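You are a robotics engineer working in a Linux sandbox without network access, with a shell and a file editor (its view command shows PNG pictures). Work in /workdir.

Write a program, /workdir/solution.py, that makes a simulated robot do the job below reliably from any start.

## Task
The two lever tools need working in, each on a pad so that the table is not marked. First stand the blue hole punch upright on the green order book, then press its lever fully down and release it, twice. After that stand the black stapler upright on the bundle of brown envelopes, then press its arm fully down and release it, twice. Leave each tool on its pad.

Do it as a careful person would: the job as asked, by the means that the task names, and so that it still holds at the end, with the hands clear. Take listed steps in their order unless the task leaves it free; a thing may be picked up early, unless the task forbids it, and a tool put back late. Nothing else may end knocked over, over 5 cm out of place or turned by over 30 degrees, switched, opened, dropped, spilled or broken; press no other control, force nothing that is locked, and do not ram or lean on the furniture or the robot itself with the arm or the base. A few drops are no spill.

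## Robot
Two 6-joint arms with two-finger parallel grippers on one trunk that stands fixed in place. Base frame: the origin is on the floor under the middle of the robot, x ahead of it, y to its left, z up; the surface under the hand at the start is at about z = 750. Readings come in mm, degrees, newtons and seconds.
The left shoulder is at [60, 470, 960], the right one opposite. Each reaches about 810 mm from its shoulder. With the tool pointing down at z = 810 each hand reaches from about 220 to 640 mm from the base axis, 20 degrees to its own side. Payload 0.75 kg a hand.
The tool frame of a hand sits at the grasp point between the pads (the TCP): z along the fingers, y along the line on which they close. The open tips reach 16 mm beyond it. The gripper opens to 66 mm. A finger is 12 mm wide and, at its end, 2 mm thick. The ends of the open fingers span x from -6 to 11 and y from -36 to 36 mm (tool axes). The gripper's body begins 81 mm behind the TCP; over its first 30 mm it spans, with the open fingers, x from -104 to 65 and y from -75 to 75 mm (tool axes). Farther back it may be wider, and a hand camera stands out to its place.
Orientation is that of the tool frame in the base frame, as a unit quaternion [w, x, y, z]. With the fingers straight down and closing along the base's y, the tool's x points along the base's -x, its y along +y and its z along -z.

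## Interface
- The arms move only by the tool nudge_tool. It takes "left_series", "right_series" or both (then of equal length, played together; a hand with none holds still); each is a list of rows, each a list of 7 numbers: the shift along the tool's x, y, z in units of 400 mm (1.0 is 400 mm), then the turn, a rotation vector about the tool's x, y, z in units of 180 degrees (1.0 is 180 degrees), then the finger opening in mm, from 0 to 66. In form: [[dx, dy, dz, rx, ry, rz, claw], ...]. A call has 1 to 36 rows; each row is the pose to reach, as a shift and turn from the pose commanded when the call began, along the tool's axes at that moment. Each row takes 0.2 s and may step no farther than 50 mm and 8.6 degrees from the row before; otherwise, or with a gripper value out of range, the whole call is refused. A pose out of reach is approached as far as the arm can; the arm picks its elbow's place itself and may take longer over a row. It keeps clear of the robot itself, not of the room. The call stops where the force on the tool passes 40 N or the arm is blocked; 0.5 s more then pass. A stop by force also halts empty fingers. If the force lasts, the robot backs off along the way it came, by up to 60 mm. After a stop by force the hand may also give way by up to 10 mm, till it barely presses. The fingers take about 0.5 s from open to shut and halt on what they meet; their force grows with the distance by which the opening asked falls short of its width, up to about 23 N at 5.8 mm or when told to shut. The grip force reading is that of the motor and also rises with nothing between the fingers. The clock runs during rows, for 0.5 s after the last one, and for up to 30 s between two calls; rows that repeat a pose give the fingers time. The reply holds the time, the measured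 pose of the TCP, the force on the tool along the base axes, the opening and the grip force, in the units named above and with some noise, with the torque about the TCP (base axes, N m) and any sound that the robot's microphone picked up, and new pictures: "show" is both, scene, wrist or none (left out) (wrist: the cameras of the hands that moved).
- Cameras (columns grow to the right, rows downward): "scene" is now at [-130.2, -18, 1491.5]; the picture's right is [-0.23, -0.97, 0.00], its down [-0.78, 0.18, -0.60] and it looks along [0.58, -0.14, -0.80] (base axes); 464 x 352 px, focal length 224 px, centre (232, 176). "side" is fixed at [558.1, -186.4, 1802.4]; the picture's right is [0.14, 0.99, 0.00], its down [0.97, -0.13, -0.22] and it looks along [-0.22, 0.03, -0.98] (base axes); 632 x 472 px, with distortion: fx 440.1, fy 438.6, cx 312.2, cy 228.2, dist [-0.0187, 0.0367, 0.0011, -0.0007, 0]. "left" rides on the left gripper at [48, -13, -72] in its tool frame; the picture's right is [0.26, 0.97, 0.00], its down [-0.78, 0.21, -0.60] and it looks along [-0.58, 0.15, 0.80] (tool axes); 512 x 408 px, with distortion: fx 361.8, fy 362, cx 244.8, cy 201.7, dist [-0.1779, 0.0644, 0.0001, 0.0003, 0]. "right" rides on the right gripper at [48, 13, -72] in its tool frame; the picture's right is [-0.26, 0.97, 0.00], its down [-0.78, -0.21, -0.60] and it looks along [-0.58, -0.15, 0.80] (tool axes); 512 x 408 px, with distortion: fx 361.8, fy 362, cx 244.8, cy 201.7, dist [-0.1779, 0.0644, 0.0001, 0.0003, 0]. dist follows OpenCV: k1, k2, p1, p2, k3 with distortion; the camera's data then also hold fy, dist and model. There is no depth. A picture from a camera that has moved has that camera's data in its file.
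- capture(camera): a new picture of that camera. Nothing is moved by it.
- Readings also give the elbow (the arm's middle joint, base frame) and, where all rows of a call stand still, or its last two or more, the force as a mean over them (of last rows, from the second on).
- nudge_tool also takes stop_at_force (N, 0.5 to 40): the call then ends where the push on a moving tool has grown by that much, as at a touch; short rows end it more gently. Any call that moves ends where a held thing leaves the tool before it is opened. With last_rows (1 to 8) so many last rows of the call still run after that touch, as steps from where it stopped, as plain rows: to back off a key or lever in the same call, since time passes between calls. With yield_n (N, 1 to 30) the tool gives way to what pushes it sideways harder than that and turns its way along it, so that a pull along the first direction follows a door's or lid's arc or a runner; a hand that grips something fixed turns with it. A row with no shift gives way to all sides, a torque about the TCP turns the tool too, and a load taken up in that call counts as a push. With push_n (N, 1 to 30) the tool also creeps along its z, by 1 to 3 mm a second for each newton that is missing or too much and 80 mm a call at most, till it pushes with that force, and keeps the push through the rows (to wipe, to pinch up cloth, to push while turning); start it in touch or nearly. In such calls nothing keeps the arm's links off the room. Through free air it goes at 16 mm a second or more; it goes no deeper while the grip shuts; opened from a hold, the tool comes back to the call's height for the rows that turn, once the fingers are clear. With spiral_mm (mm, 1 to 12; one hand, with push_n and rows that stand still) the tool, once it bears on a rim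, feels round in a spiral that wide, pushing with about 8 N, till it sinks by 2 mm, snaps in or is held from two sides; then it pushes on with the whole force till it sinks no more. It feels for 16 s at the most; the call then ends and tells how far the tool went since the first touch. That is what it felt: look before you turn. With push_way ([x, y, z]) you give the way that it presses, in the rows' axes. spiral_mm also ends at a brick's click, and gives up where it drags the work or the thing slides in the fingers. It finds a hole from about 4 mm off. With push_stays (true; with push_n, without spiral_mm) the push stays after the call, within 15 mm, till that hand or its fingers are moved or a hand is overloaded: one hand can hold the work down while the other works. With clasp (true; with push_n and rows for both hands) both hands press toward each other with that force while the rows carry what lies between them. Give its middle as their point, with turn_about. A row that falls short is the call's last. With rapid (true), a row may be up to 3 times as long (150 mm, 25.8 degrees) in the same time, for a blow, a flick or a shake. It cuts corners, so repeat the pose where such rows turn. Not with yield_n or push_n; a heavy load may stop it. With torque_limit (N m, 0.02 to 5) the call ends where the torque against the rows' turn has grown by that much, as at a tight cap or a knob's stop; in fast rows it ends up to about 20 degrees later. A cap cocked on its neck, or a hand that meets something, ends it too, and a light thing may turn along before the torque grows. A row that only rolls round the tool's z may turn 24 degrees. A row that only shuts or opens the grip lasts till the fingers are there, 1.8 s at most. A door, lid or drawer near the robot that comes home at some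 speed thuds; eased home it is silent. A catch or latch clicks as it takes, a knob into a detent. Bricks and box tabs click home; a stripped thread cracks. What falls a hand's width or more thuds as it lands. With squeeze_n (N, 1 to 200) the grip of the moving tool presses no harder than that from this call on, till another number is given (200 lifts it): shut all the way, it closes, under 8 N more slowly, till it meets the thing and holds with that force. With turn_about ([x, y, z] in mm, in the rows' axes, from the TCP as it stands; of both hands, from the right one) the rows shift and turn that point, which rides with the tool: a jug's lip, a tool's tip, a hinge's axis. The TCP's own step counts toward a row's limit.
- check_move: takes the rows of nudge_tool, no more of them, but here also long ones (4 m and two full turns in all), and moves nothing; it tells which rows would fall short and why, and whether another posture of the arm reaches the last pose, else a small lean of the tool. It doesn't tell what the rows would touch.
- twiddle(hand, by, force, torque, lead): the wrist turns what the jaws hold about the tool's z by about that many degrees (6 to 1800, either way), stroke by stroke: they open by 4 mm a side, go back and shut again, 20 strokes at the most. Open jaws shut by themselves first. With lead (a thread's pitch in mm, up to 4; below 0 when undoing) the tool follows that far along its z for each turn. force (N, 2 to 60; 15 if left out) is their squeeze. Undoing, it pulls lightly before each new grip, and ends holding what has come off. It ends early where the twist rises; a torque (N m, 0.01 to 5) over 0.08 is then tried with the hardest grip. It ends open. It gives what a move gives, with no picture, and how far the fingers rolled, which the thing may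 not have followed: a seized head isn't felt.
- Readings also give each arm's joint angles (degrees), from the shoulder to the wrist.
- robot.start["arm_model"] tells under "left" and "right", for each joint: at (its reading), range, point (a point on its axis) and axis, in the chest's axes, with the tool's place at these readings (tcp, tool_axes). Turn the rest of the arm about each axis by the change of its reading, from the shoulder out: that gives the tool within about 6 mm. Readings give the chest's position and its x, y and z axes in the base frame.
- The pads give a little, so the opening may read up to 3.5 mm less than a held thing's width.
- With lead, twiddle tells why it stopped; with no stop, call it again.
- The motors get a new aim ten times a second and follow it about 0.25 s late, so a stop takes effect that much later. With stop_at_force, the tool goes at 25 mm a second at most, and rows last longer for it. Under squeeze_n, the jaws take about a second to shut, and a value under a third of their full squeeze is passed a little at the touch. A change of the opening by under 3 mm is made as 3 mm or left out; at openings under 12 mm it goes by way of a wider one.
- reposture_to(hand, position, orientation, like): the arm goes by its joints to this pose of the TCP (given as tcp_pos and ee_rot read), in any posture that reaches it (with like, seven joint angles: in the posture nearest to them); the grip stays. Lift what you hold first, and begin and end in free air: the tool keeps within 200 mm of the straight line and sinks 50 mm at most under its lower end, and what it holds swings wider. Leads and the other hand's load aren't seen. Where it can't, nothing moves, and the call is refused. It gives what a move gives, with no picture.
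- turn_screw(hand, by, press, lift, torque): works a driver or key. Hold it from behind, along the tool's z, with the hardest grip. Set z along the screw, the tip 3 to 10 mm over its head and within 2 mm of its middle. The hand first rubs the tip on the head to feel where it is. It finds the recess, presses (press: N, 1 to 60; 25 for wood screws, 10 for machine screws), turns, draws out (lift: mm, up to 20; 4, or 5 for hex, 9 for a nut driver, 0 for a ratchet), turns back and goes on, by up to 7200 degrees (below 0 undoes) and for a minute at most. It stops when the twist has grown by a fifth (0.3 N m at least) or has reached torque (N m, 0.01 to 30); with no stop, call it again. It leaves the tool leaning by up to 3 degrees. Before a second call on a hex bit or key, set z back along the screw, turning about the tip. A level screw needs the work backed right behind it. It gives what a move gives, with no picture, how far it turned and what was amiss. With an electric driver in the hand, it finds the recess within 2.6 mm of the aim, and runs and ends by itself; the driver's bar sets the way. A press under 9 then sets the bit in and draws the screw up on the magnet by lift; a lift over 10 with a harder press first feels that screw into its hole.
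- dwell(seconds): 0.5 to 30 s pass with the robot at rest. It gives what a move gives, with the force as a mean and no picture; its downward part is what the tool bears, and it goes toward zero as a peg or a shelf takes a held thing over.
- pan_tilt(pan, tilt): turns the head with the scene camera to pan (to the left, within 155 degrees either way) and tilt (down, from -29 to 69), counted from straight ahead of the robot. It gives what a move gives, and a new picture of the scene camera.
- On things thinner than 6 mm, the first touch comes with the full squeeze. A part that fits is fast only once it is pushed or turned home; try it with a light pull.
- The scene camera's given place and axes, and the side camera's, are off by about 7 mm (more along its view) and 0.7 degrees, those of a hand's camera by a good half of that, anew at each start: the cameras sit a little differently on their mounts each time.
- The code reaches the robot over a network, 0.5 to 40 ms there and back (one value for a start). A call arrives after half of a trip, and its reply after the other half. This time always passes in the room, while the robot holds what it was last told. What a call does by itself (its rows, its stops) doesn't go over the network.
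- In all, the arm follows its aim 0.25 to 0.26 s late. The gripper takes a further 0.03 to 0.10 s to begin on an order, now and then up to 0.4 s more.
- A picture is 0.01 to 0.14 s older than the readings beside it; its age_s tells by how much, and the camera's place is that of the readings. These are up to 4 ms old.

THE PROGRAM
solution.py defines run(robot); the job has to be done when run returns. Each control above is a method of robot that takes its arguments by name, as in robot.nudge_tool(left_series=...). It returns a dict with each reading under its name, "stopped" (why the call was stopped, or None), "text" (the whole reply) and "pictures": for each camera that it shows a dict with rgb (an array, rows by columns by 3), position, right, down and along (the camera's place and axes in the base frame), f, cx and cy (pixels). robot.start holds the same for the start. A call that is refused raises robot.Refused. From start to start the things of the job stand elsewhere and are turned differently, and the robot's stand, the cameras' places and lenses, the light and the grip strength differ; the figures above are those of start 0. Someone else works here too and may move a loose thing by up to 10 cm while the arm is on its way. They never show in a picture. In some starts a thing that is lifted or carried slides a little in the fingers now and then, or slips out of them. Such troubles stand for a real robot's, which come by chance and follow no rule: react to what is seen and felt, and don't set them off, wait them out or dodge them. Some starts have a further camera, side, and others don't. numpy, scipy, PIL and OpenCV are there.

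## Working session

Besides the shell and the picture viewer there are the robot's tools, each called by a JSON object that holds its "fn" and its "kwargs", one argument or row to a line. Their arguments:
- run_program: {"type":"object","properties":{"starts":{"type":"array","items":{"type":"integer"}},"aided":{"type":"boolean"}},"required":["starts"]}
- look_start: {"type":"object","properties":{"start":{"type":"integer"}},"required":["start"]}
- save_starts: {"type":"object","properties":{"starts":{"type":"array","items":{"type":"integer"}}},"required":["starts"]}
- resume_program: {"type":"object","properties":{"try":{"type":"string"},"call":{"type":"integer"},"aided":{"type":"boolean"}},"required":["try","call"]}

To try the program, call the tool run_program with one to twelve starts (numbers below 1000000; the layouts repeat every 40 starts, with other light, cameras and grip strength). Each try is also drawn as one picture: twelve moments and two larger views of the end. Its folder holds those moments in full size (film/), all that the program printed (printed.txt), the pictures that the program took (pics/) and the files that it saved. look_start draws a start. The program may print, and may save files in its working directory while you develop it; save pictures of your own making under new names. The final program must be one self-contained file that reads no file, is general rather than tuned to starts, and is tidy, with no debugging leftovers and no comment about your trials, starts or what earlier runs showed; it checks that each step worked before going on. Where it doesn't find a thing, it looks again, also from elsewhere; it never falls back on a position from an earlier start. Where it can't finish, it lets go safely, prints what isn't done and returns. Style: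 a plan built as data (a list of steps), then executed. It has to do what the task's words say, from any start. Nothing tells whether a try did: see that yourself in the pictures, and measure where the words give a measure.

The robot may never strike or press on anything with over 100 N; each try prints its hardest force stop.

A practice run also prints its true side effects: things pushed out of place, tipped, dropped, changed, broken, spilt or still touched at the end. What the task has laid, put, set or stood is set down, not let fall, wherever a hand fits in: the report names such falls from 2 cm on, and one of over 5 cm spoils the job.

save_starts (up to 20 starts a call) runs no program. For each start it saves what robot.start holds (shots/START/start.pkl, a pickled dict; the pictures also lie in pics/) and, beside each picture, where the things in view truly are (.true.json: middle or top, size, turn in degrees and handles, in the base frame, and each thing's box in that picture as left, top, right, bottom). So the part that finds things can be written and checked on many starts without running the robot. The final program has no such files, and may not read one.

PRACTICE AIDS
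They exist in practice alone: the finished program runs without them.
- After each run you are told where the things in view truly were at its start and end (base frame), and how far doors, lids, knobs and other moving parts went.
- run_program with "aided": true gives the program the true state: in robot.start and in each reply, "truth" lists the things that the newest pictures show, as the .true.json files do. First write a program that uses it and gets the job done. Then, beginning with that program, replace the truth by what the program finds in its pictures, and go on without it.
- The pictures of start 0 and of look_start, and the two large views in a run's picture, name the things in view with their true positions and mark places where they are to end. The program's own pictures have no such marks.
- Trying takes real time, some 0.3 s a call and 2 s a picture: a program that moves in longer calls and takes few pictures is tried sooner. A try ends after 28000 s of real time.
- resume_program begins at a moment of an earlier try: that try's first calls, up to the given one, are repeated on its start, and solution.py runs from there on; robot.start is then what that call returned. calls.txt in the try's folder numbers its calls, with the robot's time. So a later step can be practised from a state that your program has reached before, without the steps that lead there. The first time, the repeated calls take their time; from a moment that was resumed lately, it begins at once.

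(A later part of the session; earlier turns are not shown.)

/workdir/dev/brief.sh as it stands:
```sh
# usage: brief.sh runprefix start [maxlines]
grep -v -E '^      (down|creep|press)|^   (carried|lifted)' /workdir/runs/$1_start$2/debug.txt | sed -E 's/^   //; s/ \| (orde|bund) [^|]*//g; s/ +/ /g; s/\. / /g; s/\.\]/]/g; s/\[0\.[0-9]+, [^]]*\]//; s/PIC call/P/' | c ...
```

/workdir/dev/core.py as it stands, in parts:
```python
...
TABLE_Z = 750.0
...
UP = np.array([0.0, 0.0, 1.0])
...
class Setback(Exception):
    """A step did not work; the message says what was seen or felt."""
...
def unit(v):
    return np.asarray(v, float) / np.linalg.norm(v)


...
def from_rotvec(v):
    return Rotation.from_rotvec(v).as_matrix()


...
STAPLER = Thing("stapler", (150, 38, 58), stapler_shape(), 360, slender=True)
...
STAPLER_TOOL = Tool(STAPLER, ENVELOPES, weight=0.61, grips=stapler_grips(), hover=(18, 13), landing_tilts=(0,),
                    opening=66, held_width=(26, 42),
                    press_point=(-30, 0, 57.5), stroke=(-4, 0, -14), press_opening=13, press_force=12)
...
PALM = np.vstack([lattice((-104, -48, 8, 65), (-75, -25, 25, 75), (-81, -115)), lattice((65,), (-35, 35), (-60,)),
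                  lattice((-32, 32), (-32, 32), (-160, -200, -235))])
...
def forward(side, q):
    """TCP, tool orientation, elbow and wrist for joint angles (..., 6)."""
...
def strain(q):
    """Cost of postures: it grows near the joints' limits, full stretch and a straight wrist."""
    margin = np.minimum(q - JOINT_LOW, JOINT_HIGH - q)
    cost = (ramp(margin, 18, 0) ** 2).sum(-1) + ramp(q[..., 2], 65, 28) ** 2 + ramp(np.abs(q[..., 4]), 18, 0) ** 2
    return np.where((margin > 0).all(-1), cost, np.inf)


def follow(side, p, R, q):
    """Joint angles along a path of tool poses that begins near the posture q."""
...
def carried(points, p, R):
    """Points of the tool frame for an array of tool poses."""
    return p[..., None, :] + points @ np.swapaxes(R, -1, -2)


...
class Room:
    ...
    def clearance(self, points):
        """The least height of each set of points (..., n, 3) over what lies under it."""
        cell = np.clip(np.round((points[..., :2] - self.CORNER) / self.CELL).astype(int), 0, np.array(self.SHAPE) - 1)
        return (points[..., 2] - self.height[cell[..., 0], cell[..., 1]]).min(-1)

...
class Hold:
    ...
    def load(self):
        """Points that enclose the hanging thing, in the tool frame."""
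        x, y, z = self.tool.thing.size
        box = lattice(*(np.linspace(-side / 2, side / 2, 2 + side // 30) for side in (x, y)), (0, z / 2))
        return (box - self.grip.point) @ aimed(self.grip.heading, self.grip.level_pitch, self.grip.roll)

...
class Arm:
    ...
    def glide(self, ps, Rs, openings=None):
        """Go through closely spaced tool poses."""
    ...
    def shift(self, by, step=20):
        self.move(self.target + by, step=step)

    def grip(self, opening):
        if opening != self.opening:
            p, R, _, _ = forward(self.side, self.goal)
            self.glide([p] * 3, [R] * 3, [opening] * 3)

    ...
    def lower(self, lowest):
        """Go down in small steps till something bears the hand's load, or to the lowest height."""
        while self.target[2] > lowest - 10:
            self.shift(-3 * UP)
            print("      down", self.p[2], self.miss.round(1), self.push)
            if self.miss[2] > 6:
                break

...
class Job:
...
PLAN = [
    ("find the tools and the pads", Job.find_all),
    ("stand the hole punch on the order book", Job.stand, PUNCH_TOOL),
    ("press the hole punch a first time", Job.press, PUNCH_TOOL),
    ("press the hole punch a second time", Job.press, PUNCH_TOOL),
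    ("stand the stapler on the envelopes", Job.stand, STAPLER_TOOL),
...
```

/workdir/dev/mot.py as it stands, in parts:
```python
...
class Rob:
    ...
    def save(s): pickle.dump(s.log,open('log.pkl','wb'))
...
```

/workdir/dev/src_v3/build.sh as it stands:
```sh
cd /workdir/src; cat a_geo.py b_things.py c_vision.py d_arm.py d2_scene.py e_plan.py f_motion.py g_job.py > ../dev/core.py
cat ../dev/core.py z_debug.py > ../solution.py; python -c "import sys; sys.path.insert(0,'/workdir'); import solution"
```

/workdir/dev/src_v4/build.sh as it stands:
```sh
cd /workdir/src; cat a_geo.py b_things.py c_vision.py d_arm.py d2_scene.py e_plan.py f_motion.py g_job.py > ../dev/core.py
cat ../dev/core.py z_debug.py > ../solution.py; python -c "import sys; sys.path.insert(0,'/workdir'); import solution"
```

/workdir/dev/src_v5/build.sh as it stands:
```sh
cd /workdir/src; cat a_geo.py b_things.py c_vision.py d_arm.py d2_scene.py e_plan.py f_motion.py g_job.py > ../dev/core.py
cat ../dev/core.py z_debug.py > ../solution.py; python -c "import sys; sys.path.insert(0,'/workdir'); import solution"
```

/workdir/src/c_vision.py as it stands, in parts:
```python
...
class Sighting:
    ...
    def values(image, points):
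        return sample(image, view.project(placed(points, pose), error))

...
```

{"fn": "run_program", "kwargs": {
  "starts": [1120,1123,1127,1131],
  "aided": true
}}

```text
start 1120: the program ran to its end; ended at 141 s after 94 calls; force stops 0; side effects: none; picture: runs/030_start1120/film.png
truly, at the start (base frame, mm): hole punch middle [350.0, -402.0, 769.0], turned -7.0 degrees; order book middle [615.0, -286.0, 756.0], turned 92.0 degrees; hole punch lever middle [349.0, -412.0, 808.0], turned to -0.0 degrees (shut 0.0, open 16.0); stapler middle [307.0, -37.0, 766.0], turned -62.0 degrees; bundle of envelopes middle [558.0, 37.0, 757.0], turned -147.0 degrees; stapler arm middle [308.0, -38.0, 791.0], turned to -0.0 degrees (shut 0.0, open 9.0); wave pouch middle [622.0, -480.0, 759.0], its own corners [[505.0, -410.0, 762.0], [509.0, -556.0, 766.0], [552.0, -577.0, 762.0], [806.0, -467.0, 762.0]], 96% lying open
truly, at the end (base frame, mm): hole punch middle [350.0, -402.0, 769.0], turned -7.0 degrees; order book middle [615.0, -286.0, 756.0], turned 92.0 degrees; hole punch lever middle [349.0, -412.0, 808.0], turned to -0.0 degrees (shut 0.0, open 16.0); stapler middle [557.0, 39.0, 780.0], turned -126.0 degrees; bundle of envelopes middle [559.0, 38.0, 757.0], turned -147.0 degrees; stapler arm middle [556.0, 38.0, 805.0], turned to -0.0 degrees (shut 0.0, open 9.0); owl pouch middle [708.0, 263.0, 759.0], its own corners [[597.0, 342.0, 759.0], [591.0, 198.0, 769.0], [624.0, 174.0, 750.0], [891.0, 260.0, 762.0]], 97% lying open; tag cord middle [751.0, -80.0, 751.0]; tag cord middle [763.0, -67.0, 753.0]; tag cord middle [762.0, -101.0, 751.0]; tag cord middle [782.0, -67.0, 754.0]; tag cord middle [783.0, -69.0, 752.0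]
truly, parts that move: hole punch lever turns from 0 (shut) to 16 (open) degrees: -0 at the start, -0 to -0 on the way, -0 at the end; stapler arm turns from 0 (shut) to 9 (open) degrees: -0 at the start, -0 to 0.2 on the way, -0 at the end
setback (stand the stapler on the envelopes): knocked

start 1123: the program ran to its end; ended at 142 s after 99 calls; force stops 0; side effects: none; picture: runs/030_start1123/film.png
truly, at the start (base frame, mm): hole punch middle [473.0, -166.0, 769.0], turned -14.0 degrees; order book middle [676.0, -178.0, 756.0], turned -81.0 degrees; hole punch lever middle [470.0, -176.0, 808.0], turned to -0.0 degrees (shut 0.0, open 16.0); stapler middle [430.0, 253.0, 766.0], turned 152.0 degrees; bundle of envelopes middle [558.0, 78.0, 757.0], turned -24.0 degrees; stapler arm middle [429.0, 254.0, 791.0], turned to -0.0 degrees (shut 0.0, open 9.0)
truly, at the end (base frame, mm): hole punch middle [473.0, -166.0, 769.0], turned -14.0 degrees; order book middle [676.0, -178.0, 756.0], turned -81.0 degrees; hole punch lever middle [470.0, -176.0, 808.0], turned to -0.0 degrees (shut 0.0, open 16.0); stapler middle [560.0, 69.0, 780.0], turned 155.0 degrees; bundle of envelopes middle [558.0, 75.0, 757.0], turned -22.0 degrees; stapler arm middle [559.0, 70.0, 805.0], turned to -0.0 degrees (shut 0.0, open 9.0); tag cord middle [801.0, 20.0, 751.0]
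truly, parts that move: hole punch lever turns from 0 (shut) to 16 (open) degrees: -0 at the start, -0 to -0 on the way, -0 at the end; stapler arm turns from 0 (shut) to 9 (open) degrees: -0 at the start, -0 to 0.2 on the way, -0 at the end
setback (stand the stapler on the envelopes): knocked

start 1127: the program ran to its end; ended at 133 s after 98 calls; force stops 0; side effects: none; picture: runs/030_start1127/film.png
truly, at the start (base frame, mm): hole punch middle [322.0, -226.0, 769.0], turned 112.0 degrees; order book middle [605.0, -211.0, 756.0], turned 164.0 degrees; hole punch lever middle [332.0, -222.0, 808.0], turned to -0.0 degrees (shut 0.0, open 16.0); stapler middle [396.0, 159.0, 766.0], turned -114.0 degrees; bundle of envelopes middle [583.0, 82.0, 757.0], turned -96.0 degrees; stapler arm middle [395.0, 158.0, 791.0], turned to -0.0 degrees (shut 0.0, open 9.0)
truly, at the end (base frame, mm): hole punch middle [322.0, -226.0, 769.0], turned 112.0 degrees; order book middle [605.0, -211.0, 756.0], turned 164.0 degrees; hole punch lever middle [332.0, -222.0, 808.0], turned to -0.0 degrees (shut 0.0, open 16.0); stapler middle [584.0, 79.0, 780.0], turned -73.0 degrees; bundle of envelopes middle [584.0, 81.0, 757.0], turned -96.0 degrees; stapler arm middle [584.0, 77.0, 805.0], turned to -0.0 degrees (shut 0.0, open 9.0); tag cord middle [751.0, -30.0, 751.0]; tag cord middle [763.0, -17.0, 753.0]; tag cord middle [762.0, -51.0, 751.0]; owl pouch middle [708.0, 313.0, 759.0], its own corners [[598.0, 392.0, 759.0], [591.0, 248.0, 769.0], [624.0, 224.0, 750.0], [891.0, 310.0, 762.0]], 97% lying open; tag cord middle [782.0, -18.0, 754.0]; tag cord middle [783.0, -19.0, 752.0]; tag cord middle [796.0, -8.0, 755.0]; tag cord middle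 [798.0, 5.0, 752.0]; tag cord middle [798.0, -9.0, 757.0]; toothbrush middle [809.0, 104.0, 758.0], turned 70.0 degrees
truly, parts that move: hole punch lever turns from 0 (shut) to 16 (open) degrees: -0 at the start, -0 to -0 on the way, -0 at the end; stapler arm turns from 0 (shut) to 9 (open) degrees: -0 at the start, -0 to 0.7 on the way, -0 at the end
setback (stand the stapler on the envelopes): knocked

start 1131: the program ran to its end; ended at 148 s after 108 calls; force stops 0; side effects: none; picture: runs/030_start1131/film.png
truly, at the start (base frame, mm): hole punch middle [383.0, -268.0, 769.0], turned 15.0 degrees; order book middle [624.0, -93.0, 756.0], turned 149.0 degrees; hole punch lever middle [386.0, -278.0, 808.0], turned to -0.0 degrees (shut 0.0, open 16.0); stapler middle [399.0, 136.0, 766.0], turned -51.0 degrees; bundle of envelopes middle [620.0, 183.0, 757.0], turned -172.0 degrees; stapler arm middle [400.0, 135.0, 791.0], turned to -0.0 degrees (shut 0.0, open 9.0)
truly, at the end (base frame, mm): hole punch middle [383.0, -268.0, 769.0], turned 15.0 degrees; order book middle [624.0, -93.0, 756.0], turned 149.0 degrees; hole punch lever middle [386.0, -278.0, 808.0], turned to -0.0 degrees (shut 0.0, open 16.0); stapler middle [602.0, 180.0, 780.0], turned 6.0 degrees; bundle of envelopes middle [624.0, 184.0, 757.0], turned -173.0 degrees; stapler arm middle [603.0, 180.0, 805.0], turned to -0.0 degrees (shut 0.0, open 9.0); owl pouch middle [758.0, 363.0, 759.0], its own corners [[647.0, 442.0, 759.0], [641.0, 298.0, 769.0], [674.0, 274.0, 750.0], [941.0, 360.0, 762.0]], 97% lying open; toothbrush middle [859.0, 155.0, 758.0], turned 70.0 degrees; tag cord middle [881.0, 143.0, 751.0]; tag cord middle [813.0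, 33.0, 753.0]; tag cord middle [801.0, 20.0, 751.0]
truly, parts that move: hole punch lever turns from 0 (shut) to 16 (open) degrees: -0 at the start, -0 to -0 on the way, -0 at the end; stapler arm turns from 0 (shut) to 9 (open) degrees: -0 at the start, -0 to 0.7 on the way, -0 at the end
setback (stand the stapler on the envelopes): knocked
```

```bash
cd /workdir/dev; for s in 1120 1123 1127 1131; do echo == $s; sh brief.sh 030 $s | sed -n '/knocked/,$p' | head -30; done
```

```text
== 1120
setback (stand the stapler on the envelopes): knocked
P 45 74.2 ['scene'] hole 350,-402,769 -7 t0| stap 327,26,766 -89 t0
survey hole punch [ 357 -403 -6 750] 0.69 1.0
survey stapler [333 30 -89 750] 0.85 1.0
survey order book [ 619 -279 92 750] 0.89 1.0
survey bundle of envelopes [564 45 34 750] 0.7 1.0
P 49 ['left'] hole 350,-402,769 -7 t0| stap 327,26,766 -89 t0
lie [(array([327., 22., -89., 750]), 0.8), (array([348., -1., -94., 750]), 0.36), (array([340., 10., -88., 750]), 0.47)]
P 56 ['right'] hole 350,-402,769 -7 t0| stap 327,26,766 -89 t0
look stapler [331 31 -89 750] 0.86  1.0
P 59 ['right'] hole 350,-402,769 -7 t0| stap 327,26,766 -89 t0
look stapler [331 28 -88 750] 0.78  0.74
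plan right 180 32 0 [561 38 236 764] 2.7 [ 49 42 102 109 37 -139] [ 42 55 65 77 12 -84] z [13 13 32 32 32 32]
P 66 ['right'] hole 350,-402,769 -7 t0| stap 327,26,766 -89 t0
close 42 [ 2 -5 1] 0.36 0.51
closed 34.3 [1.5 1.4 1.2]
P 79 120.4 ['scene'] hole 350,-402,769 -7 t0| stap 379,30,783 -98 t1
pad [ 1 2 -0 0] 0.55 0.55 0.58
P 81 125.2 ['scene'] hole 350,-402,769 -7 t0| stap 555,38,796 -126 t1
pad [ 2 4 -0 0] 0.56 0.56 0.47
set [560.2 31.7 809 ] [3.4 0.1 8 ] 13.3 34.3
P 94 ['right'] hole 350,-402,769 -7 t0| stap 557,39,780 -126 t0
look stapler [ 564 37 -125 764] 0.79  1.0
glance bundle of envelopes [560 37 33 750] 0.73 0.6
inspect [561 37 34 750] 0 0 margin 13 off [ 2 0 -159 14]
done: stand the stapler on the envelopes
cpu 29
== 1123
setback (stand the stapler on the envelopes): knocked
P 47 73.6 ['scene'] hole 473,-166,769 -14 t0| stap 452,206,766 158 t0
survey hole punch [ 479 -167 -14 750] 0.77 1.0
survey stapler [455 205 157 750] 0.77 1.0
survey order book [ 679 -184 101 750] 0.85 0.8
survey bundle of envelopes [555 70 157 750] 0.67 0.96
P 51 ['left'] hole 473,-166,769 -14 t0| stap 452,206,766 158 t0
lie [(array([451., 202., 158., 750]), 0.39), (array([440., 195., -27., 750]), 0.16), (array([443., 191., 159., 750]), 0.25)]
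P 54 ['left'] hole 473,-166,769 -14 t0| stap 452,206,766 158 t0
lie [(array([448., 208., 158., 750]), 0.76), (array([453., 219., 159., 750]), 0.27), (array([454., 213., -22., 750]), 0.25)]
P 57 ['left'] hole 473,-166,769 -14 t0| stap 452,206,766 158 t0
look stapler [450 206 158 750] 0.79  1.0
glance bundle of envelopes [555 74 157 750] 0.55 0.42
P 60 ['left'] hole 473,-166,769 -14 t0| stap 452,206,766 158 t0
look stapler [453 206 158 750] 0.75  0.75
plan left 180 47 0 [556 74 157 764] -0.4 [ -39 27 123 135 17 -149] [-43 44 79 41 20 -54] z [32 32 32 32 32]
P 67 ['left'] hole 473,-166,769 -14 t0| stap 452,206,766 158 t0
close 42 [-6 1 -0] 0.5 0.4
closed 33.6 [ 0.4 -0.3 0.3]
P 80 119.6 ['scene'] hole 473,-166,769 -14 t0| stap 558,72,796 156 t1
pad [ -1 -5 -179 0] 0.52 0.52 0.66
set [556.3 70.6 806.1] [ 2.1 -3.9 8.1] 9.2 33.6
P 95 ['left'] hole 473,-166,769 -14 t0| stap 560,69,780 155 t0
look stapler [559 68 163 764] 0.19  1.0
look stapler [559 68 163 764] 0.19  1.0
P 99 ['left'] hole 473,-166,769 -14 t0| stap 560,69,780 155 t0
look stapler [560 68 155 764] 0.74  1.0
glance bundle of envelopes [553 71 158 750] 0.48 0.63
look bundle of envelopes [553 71 158 750] 0.48  0.63
inspect [555 73 157 750] 0 0 margin 30 off [ 4 -4 -2 14]
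== 1127
setback (stand the stapler on the envelopes): knocked
P 56 82.4 ['scene'] hole 322,-226,769 112 t0| stap 492,116,766 -95 t0
survey hole punch [ 331 -227 112 750] 0.82 1.0
survey stapler [503 118 -95 750] 0.84 1.0
survey order book [ 611 -209 -16 750] 0.89 1.0
survey bundle of envelopes [589 82 85 750] 0.55 0.7
P 60 ['left'] hole 322,-226,769 112 t0| stap 492,116,766 -95 t0
lie [(array([498., 119., -94., 750]), 0.8), (array([511., 154., 82., 750]), 0.36), (array([513., 122., -94., 750]), 0.41)]
P 63 ['left'] hole 322,-226,769 112 t0| stap 492,116,766 -95 t0
look stapler [498 119 -94 750] 0.81  1.0
glance bundle of envelopes [587 87 85 750] 0.59 0.52
P 66 ['left'] hole 322,-226,769 112 t0| stap 492,116,766 -95 t0
look stapler [497 120 -95 750] 0.52  1.0
glance bundle of envelopes [589 87 85 750] 0.31 0.41
plan left 0 47 180 [588 86 288 764] 1.5 [-26 47 81 -56 50 -75] [ -28 53 61 -45 42 -107] z [25 32 32]
P 72 ['left'] hole 322,-226,769 112 t0| stap 492,116,766 -95 t0
close 42 [ 0 -0 -0] 0.57 0.9
closed 35.1 [ 0.9 -1.2 0.7]
P 85 118.9 ['scene'] hole 322,-226,769 112 t0| stap 582,82,797 -73 t1
pad [ 3 -4 0 0] 0.44 0.44 0.54
set [591.6 81.9 807.2] [ 2.9 -2.2 6.2] 6.3 35.1
P 98 ['left'] hole 322,-226,769 112 t0| stap 584,79,780 -73 t0
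look stapler [590 82 -73 764] 0.8  1.0
glance bundle of envelopes [589 86 85 750] 0.6 0.62
inspect [588 86 85 750] 0 0 margin 11 off [ 2 -2 -158 14]
done: stand the stapler on the envelopes
cpu 23
== 1131
setback (stand the stapler on the envelopes): knocked
P 45 67.9 ['scene'] hole 383,-268,769 15 t0| stap 479,165,775 -48 t10
survey hole punch [ 383 -266 15 750] 0.74 1.0
survey stapler [489 174 -44 750] 0.77 1.0
survey order book [616 -87 -31 750] 0.88 1.0
survey bundle of envelopes [622 189 7 750] 0.53 0.7
P 49 ['left'] hole 383,-268,769 15 t0| stap 479,165,775 -48 t10
lie [(array([497., 174., -44., 750]), 0.62), (array([496., 185., 136., 750]), 0.29), (array([514., 179., -43., 750]), 0.32)]
P 52 ['left'] hole 383,-268,769 15 t0| stap 479,165,775 -48 t10
look stapler [495 174 -44 750] 0.64  1.0
glance bundle of envelopes [626 191 8 750] 0.7 0.68
P 55 ['left'] hole 383,-268,769 15 t0| stap 479,165,775 -48 t10
look stapler [484 169 -49 750] 0.26  0.8
look stapler [484 169 -49 750] 0.26  0.8
P 58 ['left'] hole 383,-268,769 15 t0| stap 479,165,775 -48 t10
look stapler [497 170 -44 750] 0.57  1.0
glance bundle of envelopes [623 191 8 750] 0.41 0.37
plan left 0 55 0 [621 190 8 764] -0.1 [-32 33 104 -40 10 50] [-33 49 66 34 43 -62] z [32 32 32 32 32]
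P 65 ['left'] hole 383,-268,769 15 t0| stap 479,165,775 -48 t10
close 42 [ 0 -18 -8] 0.2 0.62
P 70 ['left'] hole 383,-268,769 15 t0| stap 479,165,775 -48 t10
look stapler [497 170 -44 750] 0.57  1.0
glance bundle of envelopes [623 191 8 750] 0.4 0.37
plan left 0 55 0 [621 190 8 764] -0.1 [-32 33 104 -40 11 49] [-33 49 66 34 43 -62] z [32 32 32 32 32]
P 77 ['left'] hole 383,-268,769 15 t0| stap 479,165,775 -48 t10
close 42 [ 2 -17 -3] 0.26 0.6
closed 31.0 [ 0.3 -1.7 0.8]
P 90 128.2 ['scene'] hole 383,-268,769 15 t0| stap 604,180,807 6 t9
pad [ 7 -0 -2 0] 0.43 0.43 0.46
set [624 189.6 796.4] [ 0.8 -0.7 7.4] 10.0 31.0
```

```bash
cd /workdir; cat > src/y_knock.py <<'EOF'

# ---- development: tip the stapler over on purpose, and skip the punch
_carry_over = Job.carry_over
_knocked = []
def _knock(self, carry):
    if carry.hold.tool is STAPLER_TOOL and not _knocked:
        _knocked.append(1)
        rng = np.random.default_rng(int(abs(carry.p[0, 0]) * 1000) % 2**31)
        arm = self.arm
        room = self.room(arm.side, without=STAPLER)
        z = carried(carry.hold.load, carry.p, carry.R)[..., 2].min(-1) - 750
        n = int(rng.integers(1, max(2, int(np.cumprod(z < 15).sum()) - 2)))
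        arm.glide(carry.p[:n], carry.R[:n])
        arm.lower(TABLE_Z + 28)
        arm.goal, arm.weight = arm.q, 0.0
        p, R, _, _ = forward(arm.side, arm.goal)
        axis = unit(np.cross(R[:, 1], UP))
        best = None
        for s in rng.permutation([1, -1]):
            for a in (40, 34):
                T = from_rotvec(np.linspace(0, 1, 12)[:, None] * s * math.radians(a) * axis)
                out = np.cross(s * axis, UP)
                edge = p - 43 * UP + 19 * out
                ps = edge + T @ (p - edge)
                c = strain(follow(arm.side, ps, T @ R, arm.goal)).max() + (40 - a) - min(room.clearance(carried(PALM, ps[-1] + 30 * out, T[-1] @ R)), 5) - min(room.clearance((p + 70 * out)[None] - 40 * UP), 0)
                if best is None or c < best[0]: best = (c, ps, T @ R, out)
        _, ps, Rs, out = best
        arm.glide(ps, Rs)
        self.hold = None
        arm.grip(66)
        arm.shift(34 * out - 6 * UP, step=4)
        arm.shift(-50 * arm.R[:, 2] + 20 * UP, step=6)
        raise Setback("knocked")
    return _carry_over(self, carry)
Job.carry_over = _knock
PLAN[1:] = [PLAN[4]]
EOF
cat > src/knock.sh <<'EOF'
cd /workdir; sh src/build.sh; cd dev; cat core.py ../src/y_knock.py ../src/z_debug.py > ../solution.py
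EOF
sh src/knock.sh; python -c "import solution"
```

```text
(no output)
```

{"fn": "run_program", "kwargs": {
  "starts": [1123,1127,1131,1134],
  "aided": true
}}

```text
start 1123: the program ran to its end; ended at 191 s after 146 calls; force stops 0; side effects: none; picture: runs/031_start1123/film.png
truly, at the start (base frame, mm): hole punch middle [473.0, -166.0, 769.0], turned -14.0 degrees; order book middle [676.0, -178.0, 756.0], turned -81.0 degrees; hole punch lever middle [470.0, -176.0, 808.0], turned to -0.0 degrees (shut 0.0, open 16.0); stapler middle [430.0, 253.0, 766.0], turned 152.0 degrees; bundle of envelopes middle [558.0, 78.0, 757.0], turned -24.0 degrees; stapler arm middle [429.0, 254.0, 791.0], turned to -0.0 degrees (shut 0.0, open 9.0)
truly, at the end (base frame, mm): hole punch middle [473.0, -166.0, 769.0], turned -14.0 degrees; order book middle [676.0, -178.0, 756.0], turned -81.0 degrees; hole punch lever middle [470.0, -176.0, 808.0], turned to -0.0 degrees (shut 0.0, open 16.0); stapler middle [558.0, 71.0, 780.0], turned 156.0 degrees; bundle of envelopes middle [559.0, 77.0, 757.0], turned -24.0 degrees; stapler arm middle [556.0, 72.0, 805.0], turned to -0.0 degrees (shut 0.0, open 9.0); tag cord middle [801.0, 20.0, 751.0]
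truly, parts that move: hole punch lever turns from 0 (shut) to 16 (open) degrees: -0 at the start, -0 to -0 on the way, -0 at the end; stapler arm turns from 0 (shut) to 9 (open) degrees: -0 at the start, -0 to 7.5 on the way, -0 at the end
setback (stand the stapler on the envelopes): knocked

start 1127: the program ran to its end; ended at 237 s after 175 calls; force stops 0; side effects: none; picture: runs/031_start1127/film.png
truly, at the start (base frame, mm): hole punch middle [322.0, -226.0, 769.0], turned 112.0 degrees; order book middle [605.0, -211.0, 756.0], turned 164.0 degrees; hole punch lever middle [332.0, -222.0, 808.0], turned to -0.0 degrees (shut 0.0, open 16.0); stapler middle [396.0, 159.0, 766.0], turned -114.0 degrees; bundle of envelopes middle [583.0, 82.0, 757.0], turned -96.0 degrees; stapler arm middle [395.0, 158.0, 791.0], turned to -0.0 degrees (shut 0.0, open 9.0)
truly, at the end (base frame, mm): hole punch middle [322.0, -226.0, 769.0], turned 112.0 degrees; order book middle [605.0, -211.0, 756.0], turned 164.0 degrees; hole punch lever middle [332.0, -222.0, 808.0], turned to -0.0 degrees (shut 0.0, open 16.0); stapler middle [597.0, 68.0, 780.0], turned -70.0 degrees; bundle of envelopes middle [598.0, 69.0, 757.0], turned -100.0 degrees; stapler arm middle [597.0, 67.0, 805.0], turned to -0.0 degrees (shut 0.0, open 9.0); owl pouch middle [708.0, 313.0, 759.0], its own corners [[598.0, 392.0, 759.0], [591.0, 248.0, 769.0], [624.0, 224.0, 750.0], [891.0, 310.0, 762.0]], 97% lying open; tag cord middle [751.0, -30.0, 751.0]; tag cord middle [763.0, -17.0, 753.0]; tag cord middle [762.0, -51.0, 751.0]; tag cord middle [782.0, -18.0, 754.0]; tag cord middle [783.0, -19.0, 752.0]; toothbrush middle [809.0, 104.0, 758.0], turned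 70.0 degrees; tag cord middle [798.0, 5.0, 752.0]; tag cord middle [796.0, -8.0, 755.0]; tag cord middle [798.0, -9.0, 757.0]
truly, parts that move: hole punch lever turns from 0 (shut) to 16 (open) degrees: -0 at the start, -0 to -0 on the way, -0 at the end; stapler arm turns from 0 (shut) to 9 (open) degrees: -0 at the start, -0 to 5.2 on the way, -0 at the end
setback (stand the stapler on the envelopes): knocked

start 1131: the program ran to its end; ended at 181 s after 137 calls; force stops 0; side effects: none; picture: runs/031_start1131/film.png
truly, at the start (base frame, mm): hole punch middle [383.0, -268.0, 769.0], turned 15.0 degrees; order book middle [624.0, -93.0, 756.0], turned 149.0 degrees; hole punch lever middle [386.0, -278.0, 808.0], turned to -0.0 degrees (shut 0.0, open 16.0); stapler middle [399.0, 136.0, 766.0], turned -51.0 degrees; bundle of envelopes middle [620.0, 183.0, 757.0], turned -172.0 degrees; stapler arm middle [400.0, 135.0, 791.0], turned to -0.0 degrees (shut 0.0, open 9.0)
truly, at the end (base frame, mm): hole punch middle [383.0, -268.0, 769.0], turned 15.0 degrees; order book middle [624.0, -93.0, 756.0], turned 149.0 degrees; hole punch lever middle [386.0, -278.0, 808.0], turned to -0.0 degrees (shut 0.0, open 16.0); stapler middle [613.0, 183.0, 780.0], turned 8.0 degrees; bundle of envelopes middle [621.0, 183.0, 757.0], turned -172.0 degrees; stapler arm middle [614.0, 184.0, 805.0], turned to -0.0 degrees (shut 0.0, open 9.0); owl pouch middle [758.0, 363.0, 759.0], its own corners [[647.0, 442.0, 759.0], [641.0, 298.0, 769.0], [674.0, 274.0, 750.0], [941.0, 360.0, 762.0]], 97% lying open; toothbrush middle [859.0, 155.0, 758.0], turned 70.0 degrees; tag cord middle [881.0, 143.0, 751.0]
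truly, parts that move: hole punch lever turns from 0 (shut) to 16 (open) degrees: -0 at the start, -0 to -0 on the way, -0 at the end; stapler arm turns from 0 (shut) to 9 (open) degrees: -0 at the start, -0 to 2.9 on the way, -0 at the end
setback (stand the stapler on the envelopes): knocked

start 1134: the program ran to its end; ended at 183 s after 141 calls; force stops 1, the hardest at 40 N; side effects: none; picture: runs/031_start1134/film.png
truly, at the start (base frame, mm): hole punch middle [292.0, -263.0, 769.0], turned -93.0 degrees; order book middle [483.0, -171.0, 756.0], turned 177.0 degrees; hole punch lever middle [282.0, -262.0, 808.0], turned to -0.0 degrees (shut 0.0, open 16.0); stapler middle [324.0, 316.0, 766.0], turned 87.0 degrees; bundle of envelopes middle [501.0, 104.0, 757.0], turned 67.0 degrees; stapler arm middle [324.0, 317.0, 791.0], turned to -0.0 degrees (shut 0.0, open 9.0)
truly, at the end (base frame, mm): hole punch middle [292.0, -263.0, 769.0], turned -93.0 degrees; order book middle [483.0, -171.0, 756.0], turned 177.0 degrees; hole punch lever middle [282.0, -262.0, 808.0], turned to -0.0 degrees (shut 0.0, open 16.0); stapler middle [502.0, 105.0, 780.0], turned 74.0 degrees; bundle of envelopes middle [501.0, 104.0, 757.0], turned 67.0 degrees; stapler arm middle [502.0, 107.0, 805.0], turned to -0.0 degrees (shut 0.0, open 9.0); owl pouch middle [708.0, 363.0, 759.0], its own corners [[597.0, 442.0, 759.0], [591.0, 298.0, 769.0], [624.0, 274.0, 750.0], [891.0, 360.0, 762.0]], 97% lying open
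truly, parts that move: hole punch lever turns from 0 (shut) to 16 (open) degrees: -0 at the start, -0 to -0 on the way, -0 at the end; stapler arm turns from 0 (shut) to 9 (open) degrees: -0 at the start, -0 to 9 on the way, -0 at the end
setback (stand the stapler on the envelopes): stopped in row 8 (left hand): the force on the tool passed its limit at 40 N (the readings are from after the stop); the commanded pose is now the measure
```

```bash
cd /workdir/dev; for s in 1123 1127 1131; do echo == $s; sh brief.sh 031 $s | sed -n '/knocked/,$p' | grep -v -E '^(survey (hole|order|bund)|glance|pad)' | sed -E 's/hole [^|]*\| //; s/array//g' | head -24; done
```

```text
== 1123
setback (stand the stapler on the envelopes): knocked
P 56 77.0 ['scene'] stap 415,216,769 150 t91
survey stapler [402 206 140 750] 0.52 1.0
P 60 ['left'] stap 415,216,769 150 t91
lie [(([407., 196., 143., 750]), 0.39), (([407., 212., 143., 750]), 0.28), (([410., 207., 151., 750]), 0.45)]
P 63 ['left'] stap 415,216,769 150 t91
look fallen stapler [408 199 151 750] 0.46  1.0
P 66 ['left'] stap 415,216,769 150 t91
look fallen stapler [409 204 151 750] 0.38  1.0
plan left 0 88 180 [348 201 151 750] -0.4 [-34 34 95 -0 53 -5] [-14 40 105 -51 66 51] z [32 13]
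P 73 ['left'] stap 415,216,769 150 t91
close 42 [-3 3 -0] 0.32 0.4
closed 7.2 [ 0.4 0.6 -0.5]
P 101 ['left'] stap 374,244,766 152 t0
lie [(([370., 241., 153., 750]), 0.37), (([366., 242., -36., 750]), 0.11), (([369., 237., 159., 750]), 0.13)]
P 104 ['left'] stap 374,244,766 152 t0
lie [(([374., 244., 152., 750]), 0.79), (([381., 254., 153., 750]), 0.28), (([369., 244., 157., 750]), 0.25)]
P 107 ['left'] stap 374,244,766 152 t0
look stapler [374 244 153 750] 0.8  1.0
P 110 ['left'] stap 374,244,766 152 t0
look stapler [374 241 152 750] 0.8  0.87
plan left 180 47 0 [557 74 157 764] -0.3 [-40 19 142 -21 -25 10] [ -43 44 79 -140 -20 127] z [13 32 32 32 32 32 32]
P 117 ['left'] stap 374,244,766 152 t0
close 42 [-6 1 -0] 0.52 0.39
== 1127
setback (stand the stapler on the envelopes): knocked
P 63 83.6 ['scene'] stap 432,141,769 -116 t91
survey stapler [ 448 145 -115 750] 0.65 1.0
P 67 ['left'] stap 432,141,769 -116 t91
lie [(([ 439., 135., -117., 750]), 0.39), (([ 439., 146., -120., 750]), 0.43), (([ 453., 138., -115., 750]), 0.55)]
P 70 ['left'] stap 432,141,769 -116 t91
look fallen stapler [ 453 137 -115 750] 0.55  1.0
P 73 ['left'] stap 432,141,769 -116 t91
look fallen stapler [ 448 139 -115 750] 0.42  1.0
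plan left 0 88 0 [449 139 -85 750] -0.8 [-39 39 85 -2 55 77] [-61 36 112 84 42 -47] z [13 13 13]
P 80 ['left'] stap 505,202,769 -133 t91
close 42 [ 70 59 -18] 0.12 0.2
P 86 ['left'] stap 505,202,769 -133 t91
look fallen stapler [ 524 195 -132 750] 0.45  0.56
look fallen stapler [ 524 195 -132 750] 0.45  0.56
plan left 0 88 0 [460 199 -72 750] -0.1 [-28 44 75 -2 61 105] [-57 36 113 78 46 -50] z [32 18 13 13 13 13]
P 89 ['left'] stap 505,202,769 -133 t91
look fallen stapler [ 515 199 -133 750] 0.56  1.0
plan left 0 88 0 [459 199 -73 750] -0.1 [-28 44 76 -2 61 105] [-58 36 114 78 46 -50] z [32 13 13 13 13 13]
P 96 ['left'] stap 505,202,769 -133 t91
close 42 [1 2 0] 0.35 0.55
closed 7.6 [-0.2 0.5 -1.6]
P 125 ['left'] stap 402,179,766 -71 t0
lie [(([407., 185., -70., 750]), 0.83), (([418., 188., 110., 750]), 0.28), (([423., 190., -69., 750]), 0.44)]
== 1131
setback (stand the stapler on the envelopes): knocked
P 50 69.3 ['scene'] stap 427,157,769 -51 t91
survey stapler [436 164 -50 750] 0.61 1.0
P 54 ['left'] stap 427,157,769 -51 t91
lie [(([436., 166., -53., 750]), 0.46), (([435., 168., -58., 750]), 0.46), (([447., 174., -51., 750]), 0.58)]
P 57 ['left'] stap 427,157,769 -51 t91
look fallen stapler [450 170 -50 750] 0.37  1.0
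look fallen stapler [450 170 -50 750] 0.37  1.0
P 60 ['left'] stap 427,157,769 -51 t91
look fallen stapler [440 174 -50 750] 0.54  0.95
plan left 0 88 0 [442 114 -50 750] -0.3 [-40 36 91 -0 51 10] [-65 54 72 49 75 -37] z [32 25]
P 67 ['left'] stap 427,157,769 -51 t91
close 42 [ 0 -1 -0] 0.43 0.54
closed 7.4 [-0.5 0.5 -0.9]
P 96 ['left'] stap 395,70,766 -47 t0
lie [(([403., 78., -47., 750]), 0.79), (([406., 78., 120., 750]), 0.29), (([418., 85., -46., 750]), 0.3)]
P 99 ['left'] stap 395,70,766 -47 t0
look stapler [401 76 -47 750] 0.57  1.0
P 102 ['left'] stap 395,70,766 -47 t0
look stapler [402 77 -47 750] 0.77  0.85
plan left 0 55 0 [617 192 8 764] 0.3 [-50 32 107 15 7 -18] [-33 48 67 34 43 -63] z [13 13 32 32 32 32 32]
P 109 ['left'] stap 395,70,766 -47 t0
close 42 [-4 3 -1] 0.51 0.46
closed 34.9 [1.7 0.1 0.7]
```

```bash
cd /workdir/dev; sh brief.sh 031 1134 | grep -n -E 'closed|!!|setback|plan|lie' | sed -E 's/array//g' | head; cat ../src/c_vision.py; ls ../runs/031_start1123/pics | head -40
```

```text
14:plan left 180 75 0 [504 122 80 764] -0.2 [-19 13 135 -28 32 100] [-33 47 64 -15 64 73] z [13 13 13 13 32 32 32]
17:closed 32.1 [-0.7 0.3 -1.9]
18:!! call 43 nudge_tool 54.5 ['heard: thud'] 
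19:!! call 47 nudge_tool 62.1 [] stopped in row 8 (left hand): the force on the tool passed its limit at 40 N (the readings are from after the stop); the
20:setback (stand the stapler on the envelopes): stopped in row 8 (left hand): the force on the tool passed its limit at 40 N (the readings are from afte
27:lie [(([426., 256., 90., 750]), 0.47), (([440., 256., 90., 750]), 0.57), (([423., 250., 97., 750]), 0.46)]
34:plan left 0 88 180 [381 257 121 750] -0.3 [-33 30 102 2 49 55] [-65 35 116 60 58 -54] z [32 13 13]
37:closed 7.5 [ 0.5 0.3 -0.9]
39:lie [(([337., 230., 122., 750]), 0.83), (([349., 232., 121., 750]), 0.47), (([338., 229., 128., 750]), 0.29)]
45:plan left 180 55 0 [513 115 75 764] -0.0 [ -33 16 141 -121 17 144] [-27 49 65 -39 64 95] z [13 13 25 32 32 32]

# ---------------------------------------------------------------- seeing

def sample(image, uv):
    """The image's values at an array of points."""
    grid = uv.astype(np.float32, copy=False).reshape(-1, uv.shape[-2], 2)
    return cv2.remap(image, grid, None, cv2.INTER_LINEAR).reshape(uv.shape[:-1] + image.shape[2:])


@dataclass
class Camera:
    """A camera's place as well as it is known."""
    eye: np.ndarray
    axes: np.ndarray
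    slope: np.ndarray       # how its shift and turn depend on the robot's faults
    allowed: np.ndarray     # the shift and turn that have been allowed for
    doubt: np.ndarray       # the covariance of what may be left


class View:
    """A picture without distortion, with a map for each thing of how much the pixels look like it."""

    def __init__(self, picture, find_camera, arm=None):
        self.find_camera, self.camera = find_camera, find_camera()
        self.known = set()      # the things that have been found in it
        self.undistort(picture, *((1, 24) if arm else (2, 0)))
        if arm:
            for sign in (-1, 1):
                finger = np.vstack([lattice((-11, 11), sign * (arm.width / 2 + np.array([-5, 7])), (21,)),
                                    lattice((-22, 22), sign * (arm.width / 2 + np.array([-6, 42])), (-35,))])
                self.hide(arm.p + finger @ arm.R.T)
        self.classify(close_up=arm is not None)
        if self.camera.eye[2] > PLATFORM_TOP:
            pixels = np.dstack(np.indices(self.clear.shape)[::-1])
            self.clear[self.ground(pixels, PLATFORM_TOP)[..., 0] < PLATFORM_FRONT + 8] = 0

    def undistort(self, picture, zoom, border):
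        rgb = picture["rgb"]
        rows, columns = rgb.shape[:2]
        self.f = picture["f"] * zoom
        self.centre = np.array([picture["cx"], picture["cy"]]) * zoom + border
        lens = np.array([[picture["f"], 0, picture["cx"]],
                         [0, picture.get("fy", picture["f"]), picture["cy"]], [0, 0, 1.0]])
        ideal = np.array([[self.f, 0, self.centre[0]], [0, self.f, self.centre[1]], [0, 0, 1]])
        u, v = cv2.initUndistortRectifyMap(lens, np.array(picture.get("dist", np.zeros(5)), float), None, ideal,
                                           (columns * zoom + 2 * border, rows * zoom + 2 * border), cv2.CV_32F)
        self.rgb = cv2.remap(cv2.GaussianBlur(rgb.astype(np.float32), (0, 0), 0.6), u, v, cv2.INTER_LINEAR,
                             borderMode=cv2.BORDER_REPLICATE)
        self.clear = ((u > 1) & (u < columns - 2) & (v > 1) & (v < rows - 2)).astype(np.uint8)

    def classify(self, close_up):
        """Colours are judged against the table's wood and the greys in view, which takes out exposure and cast."""
        r, g, b = np.moveaxis(self.rgb + 8, 2, 0)
        r = r + ramp(r, 248, 258) * np.maximum(g * (g / b) ** 0.45 - r, 0)      # restores red that is clipped
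        warm, light = np.log(r / b), np.log(r + g + b)
        wood = (warm > 0.35) & (r > g) & (g > b) & (r > 70)
        if wood.sum() < 500:
            wood = self.clear > 0
        wood_warm = float(np.median(warm[wood]))
        greys = warm[(np.abs(warm - wood_warm + 0.8) < 0.35) & (g < 1.2 * r)]
        cast = float(np.clip(np.median(greys) if len(greys) else 0, wood_warm - 0.92, wood_warm - 0.62))
        r, b, warm = r * math.exp(-cast / 2), b * math.exp(cast / 2), warm - cast
        yellow = np.maximum(r, g) - b
        yellow /= max(float(np.median(yellow[wood])), 20)
        light -= float(np.median(light[wood]))
        green = ramp(np.log(g / r), 0.03, 0.17) * ramp(np.log(g / b), 0.05, 0.19) * ramp(np.log(g / b), 1.25, 0.95)
        if close_up:
            glare = cv2.morphologyEx(ramp(light, -0.3, 0.0), cv2.MORPH_OPEN, np.ones((15, 15), np.uint8))
            dull = ramp(yellow, 0.55, 0.15) + np.minimum(ramp(warm, 0.5, 0.15), ramp(yellow, 0.7, 0.4))
            dark = 0.5 * dull * (1 - glare) * (1 - green)
        else:
            dark = ramp(yellow, 0.8, 0.35) * ramp(light, 0.05, -0.3) * (1 - green)
        exposed = ramp(light, -0.9, -0.5) * ramp(g, 268, 256)
        self.wood = np.maximum(ramp(warm, 0.2, 0.35) * ramp(light, -1.0, -0.7) * (1 - green), ramp(g, 238, 250))
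        self.backdrop = np.maximum(ramp(warm, 0.12, 0.3), green)
        self.blue = ramp(warm, 0.02, -0.15)
        self.red = ramp(np.log(r * b / g ** 2) - float(np.median(np.log(r * b / g ** 2)[wood])), 0.2, 0.45)
        self.evidence = {
            BOOK: green,
            ENVELOPES: 1.5 * ramp(warm, 0.82, 0.34) * ramp(warm, 0.15, 0.3) * exposed * (1 - green),
            PUNCH: np.maximum(dark, ramp(warm, 0.05, -0.1) * (1 - green)),
            **dict.fromkeys([STAPLER, *FALLEN_STAPLERS.values()], dark * ramp(warm, -0.45, -0.25))}

    def hide(self, points, error=None):
        hull = cv2.convexHull(np.clip(self.project(points, error), -5e3, 5e3).astype(np.int32))
        cv2.fillConvexPoly(self.clear, hull, 0)

    def project(self, points, error=None):
        """Pixels of points; error is the shift and turn by which the camera is off its assumed place."""
        eye, axes = self.camera.eye, self.camera.axes
        seen = (points - eye) @ axes if error is None else (points - eye - error[:3]) @ (from_rotvec(error[3:]) @ axes)
        return seen[..., :2] / np.maximum(seen[..., 2:], 5) * self.f + self.centre

    def ground(self, uv, z):
        """Where the rays through pixels meet the level z; far ahead for those that don't."""
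        eye, rays = self.camera.eye, np.insert((uv - self.centre) / self.f, 2, 1, axis=-1) @ self.camera.axes.T
        return np.where(rays[..., 2:] < -0.01, eye + rays * (z - eye[2]) / np.minimum(rays[..., 2:], -0.01), 1e5)

    def scale(self, point):
        """Pixels to a millimetre at a point."""
        return self.f / max(math.dist(point, self.camera.eye), 100)

    def hide_thing(self, thing, sighting):
        points = thing.solid(sighting.pose)
        self.hide(points + 0.08 * (points - points.mean(0)), sighting.error)


def outline(view, thing, pose, error=None, gap=4):
    """Points of the thing that lie on its outline in the view, and the outward normals there."""
    hulls = []
    for part in thing.parts:
        uv = view.project(placed(part, pose), error)
        order = cv2.convexHull(uv.astype(np.float32), returnPoints=False)[:, 0]
        edge = np.roll(uv[order], -1, 0) - uv[order]
        length = np.linalg.norm(edge, axis=1) + 1e-9
        hulls.append((part[order], uv[order], length, np.c_[edge[:, 1], -edge[:, 0]] / length[:, None]))
    points, normals = [], []
    for k, (corners, uv, length, normal) in enumerate(hulls):
        way = np.r_[0, np.cumsum(length)]
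        at = np.arange(gap / 2, way[-1], max(gap, way[-1] / 400))
        i = np.searchsorted(way, at) - 1
        j = (i + 1) % len(corners)
        share = ((at - way[i]) / length[i])[:, None]
        outside = uv[i] * (1 - share) + uv[j] * share + 2.5 * normal[i]
        free = np.ones(len(at), bool)
        for _, other, _, other_normal in hulls[:k] + hulls[k + 1:]:
            free &= (outside @ other_normal.T - (other * other_normal).sum(1)).max(1) > 0
        points.append((corners[i] * (1 - share) + corners[j] * share)[free])
        normals.append(normal[i][free])
    return np.vstack(points), np.vstack(normals)


def find_edges(view, thing, uv, normals, reach, band=4):
    """For each outline point: how far out the thing's edge lies, how distinct it is, and whether it is in view."""
    steps = np.arange(-reach - band, reach + band + 1)
    lines = uv[:, None] + normals[:, None] * steps[None, :, None]
    n = 2 * reach + 1
    total = np.c_[np.zeros(len(uv)), np.cumsum(sample(view.evidence[thing], lines), 1)]
    drop = (total[:, band:band + n] - total[:, :n] - total[:, 2 * band + 1:] + total[:, band + 1:band + 1 + n]) / band
    colour = sample(view.rgb, lines)
    sharp = (np.linalg.norm(colour[:, band + 1:band + 1 + n] - colour[:, band - 1:band - 1 + n], axis=2)
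             / (colour[:, band:band + n].sum(2) / 6 + 60))
    sharp /= sharp.max(1, keepdims=True) + 0.1
    clear = sample(view.clear, lines)[:, band:band + n] > 0
    score = np.maximum(drop, 0) * (0.15 + sharp) * np.exp(-0.5 * (steps[band:band + n] / (0.8 * reach)) ** 2) * clear
    row, best = np.arange(len(uv)), np.clip(score.argmax(1), 1, n - 2)
    before, peak, after = (score[row, best + k] for k in (-1, 0, 1))
    offset = best - reach + np.clip(0.5 * (before - after) / np.minimum(before - 2 * peak + after, -1e-6), -1, 1)
    seen = clear[:, reach]
    return offset, np.clip(drop[row, best], 0, 1) * (seen & clear[row, best - 1] & clear[row, best + 1]), seen


@dataclass
class Sighting:
    pose: np.ndarray
    match: float            # how well the outline lies on distinct edges, 0 to 1
    seen: float             # the share of the outline that is in view
    camera: Camera
    error: np.ndarray       # of the camera's place
    reading: np.ndarray     # x, y, yaw and the camera's error as the edges alone have them
    spread: np.ndarray      # the covariance of that


def fit(view, thing, pose):
    """Pull the thing's outline onto the edges in the view, correcting the camera's place along with it."""
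    z, prior = pose[3], np.r_[pose[:3], np.zeros(6)]
    slack = np.diag(1 / np.repeat([200, 60, 200, 0.5], [2, 1, 3, 3]) ** 2)
    stiffness = slack.copy()
    stiffness[3:, 3:] = np.linalg.inv(view.camera.doubt)
    state = prior.copy()
    for reach in (30, 22)[:2 * (view.scale(origin(pose)) > 1.4)] + (16, 12, 8, 6, 4, 4):
        points, normals = outline(view, thing, np.r_[state[:3], z], state[3:])

        def pixels(s):
            return view.project(placed(points, np.r_[s[:3], z]), s[3:])

        uv = pixels(state)
        offset, weight, seen = find_edges(view, thing, uv, normals, reach)
        slope = np.stack([((pixels(state + nudge) - uv) * normals).sum(1) / nudge.sum()
                          for nudge in np.diag([0.1] * 6 + [1e-3] * 3)], 1)
        scale, miss = reach / 4, offset
        for leniency in (3, 1, 1, 1, 1):
            w = weight / (1 + (miss / (scale * leniency)) ** 2) / (2 * scale) ** 2
            firmness = slope.T @ (slope * w[:, None])
            change = np.linalg.solve(firmness + stiffness, slope.T @ (w * offset) - stiffness @ (state - prior))
            miss = offset - slope @ change
        state = state + change
    pose, error = np.r_[state[:2], wrap(state[2]), z], state[3:]
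    spread = np.linalg.inv(firmness + slack)
    reading = np.r_[pose[:3], error] + spread @ slope.T @ (w * miss)
    if len(thing.parts) > 1:
        weight = weight * sample(view.backdrop, pixels(state) + 7 * normals)
    match = (weight * np.exp(-0.5 * (miss / 2) ** 2)).sum() / max(seen.sum(), 0.6 * len(seen))
    match = match * surface_match(view, thing, pose, error) - 0.005 * error @ stiffness[3:, 3:] @ error
    return Sighting(pose, match, seen.mean(), view.camera, error, reading, spread)


def surface_match(view, thing, pose, error):
    """Whether what lies inside the outline looks like the thing, 0 to 1."""
    def values(image, points):
        return sample(image, view.project(placed(points, pose), error))

    if len(thing.parts) > 1:
        body = np.vstack([part.mean(0) + share * (part - part.mean(0))
                          for part in thing.parts for share in (0.3, 0.55, 0.8)])
    else:
        body = lattice(np.linspace(-0.42, 0.42, 9), np.linspace(-0.42, 0.42, 9), (1,)) * thing.size
    clear = values(view.clear, body)
    match = min(1, (values(view.evidence[thing], body) * clear).sum() / max(clear.sum(), 1) / 0.7)
    if thing.blue_top:
        clear = values(view.clear, thing.blue_top) > 0
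        match *= np.median(values(view.blue, thing.blue_top)[clear]) if clear.sum() > 2 else 0.7
    if thing.stamp:     # pale wood may have the paper's colour, but it has no stamp and often ends at the table's edge
        grid = lattice(np.linspace(-1, 1, 9), np.linspace(-1, 1, 5), (0,))
        around = grid[np.abs(grid).max(1) == 1] * (np.array(thing.size) / 2 + 30)
        match *= ramp(((1 - values(view.wood, around)) * values(view.clear, around)).mean(), 0.6, 0.1)
        patch = lattice((-10, 0, 10), (-10, 0, 10), thing.size[2:])
        corners = np.vstack([patch + sign * np.r_[thing.stamp, 0] for sign in (1, -1)])
        match *= 0.5 + 0.5 * max(values(view.red, corners).max(), 0.6 * (1 - values(view.clear, corners).min()))
    return match


def scan(view, thing, centre, radius, yaws):
    """For each yaw, the pose near the centre at which the outline has the most contrast, with that contrast."""
    scale = view.scale(centre)
    blurred = cv2.GaussianBlur(np.where(view.clear > 0, view.evidence[thing] - 0.5, 0).astype(np.float32),
                               (0, 0), 3 * scale)
    span = np.arange(-radius, radius + 1, 8)
    shifts = lattice(span, span, (0,))
    found = []
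    for yaw in yaws:
        pose = np.array([centre[0], centre[1], yaw, centre[2]])
        points, normals = outline(view, thing, pose, gap=12 * scale)
        uv = view.project(placed(points, pose) + shifts[:, None])
        contrast = (sample(blurred, uv - 6 * scale * normals) - sample(blurred, uv + 6 * scale * normals)).mean(1)
        pose[:2] += shifts[contrast.argmax(), :2]
        found.append((contrast.max(), pose))
    return found


def search(view, thing, centres, radius, yaws=None, tries=6):
    """Sightings of the thing around the given places, the best first."""
    if yaws is None:
        yaws = np.arange(0, thing.symmetry, 12)
    found = [hit for centre in centres for hit in scan(view, thing, centre, radius, yaws)]
    starts = []
    for _, pose in sorted(found, key=lambda hit: -hit[0]):
        if len(starts) < tries and all(math.dist(pose[:2], other[:2]) > 40
                                       or abs(wrap(pose[2] - other[2], thing.symmetry)) > 30 for other in starts):
            starts.append(pose)
    sightings = [fit(view, thing, pose) for pose in starts]
    if thing.symmetry == 360:
        sightings.append(fit(view, thing, max(sightings, key=lambda sighting: sighting.match).pose + [0, 0, 180, 0]))
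    return sorted(sightings, key=lambda sighting: -sighting.match)

000_left.json
000_left.png
000_right.json
000_right.png
000_scene.json
000_scene.png
000_side.json
000_side.png
006_scene.json
006_scene.png
013_left.json
013_left.png
017_left.json
017_left.png
021_left.json
021_left.png
029_left.json
029_left.png
068_scene.json
068_scene.png
073_left.json
073_left.png
077_left.json
077_left.png
080_left.json
080_left.png
089_left.json
089_left.png
122_left.json
122_left.png
125_left.json
125_left.png
129_left.json
129_left.png
132_left.json
132_left.png
140_left.json
140_left.png
154_scene.json
154_scene.png
```

```bash
cd /workdir/dev; python - <<'EOF'
import pickle, numpy as np, cv2
from PIL import Image
ims=[]
for s,calls in ((1123,(60,66,73)),(1127,(67,73,96)),(1131,(54,57,67))):
    log=pickle.load(open(f'../runs/031_start{s}/log.pkl','rb'))
    row=[]
    for c in calls:
        p=list(log[c][2]['pictures'].values())[0]['rgb']
        row.append(p[20:388, 26:486])
    ims.append(np.hstack(row))
Image.fromarray(np.vstack(ims)).save('m.png')
EOF
```

```text
(no output)
```

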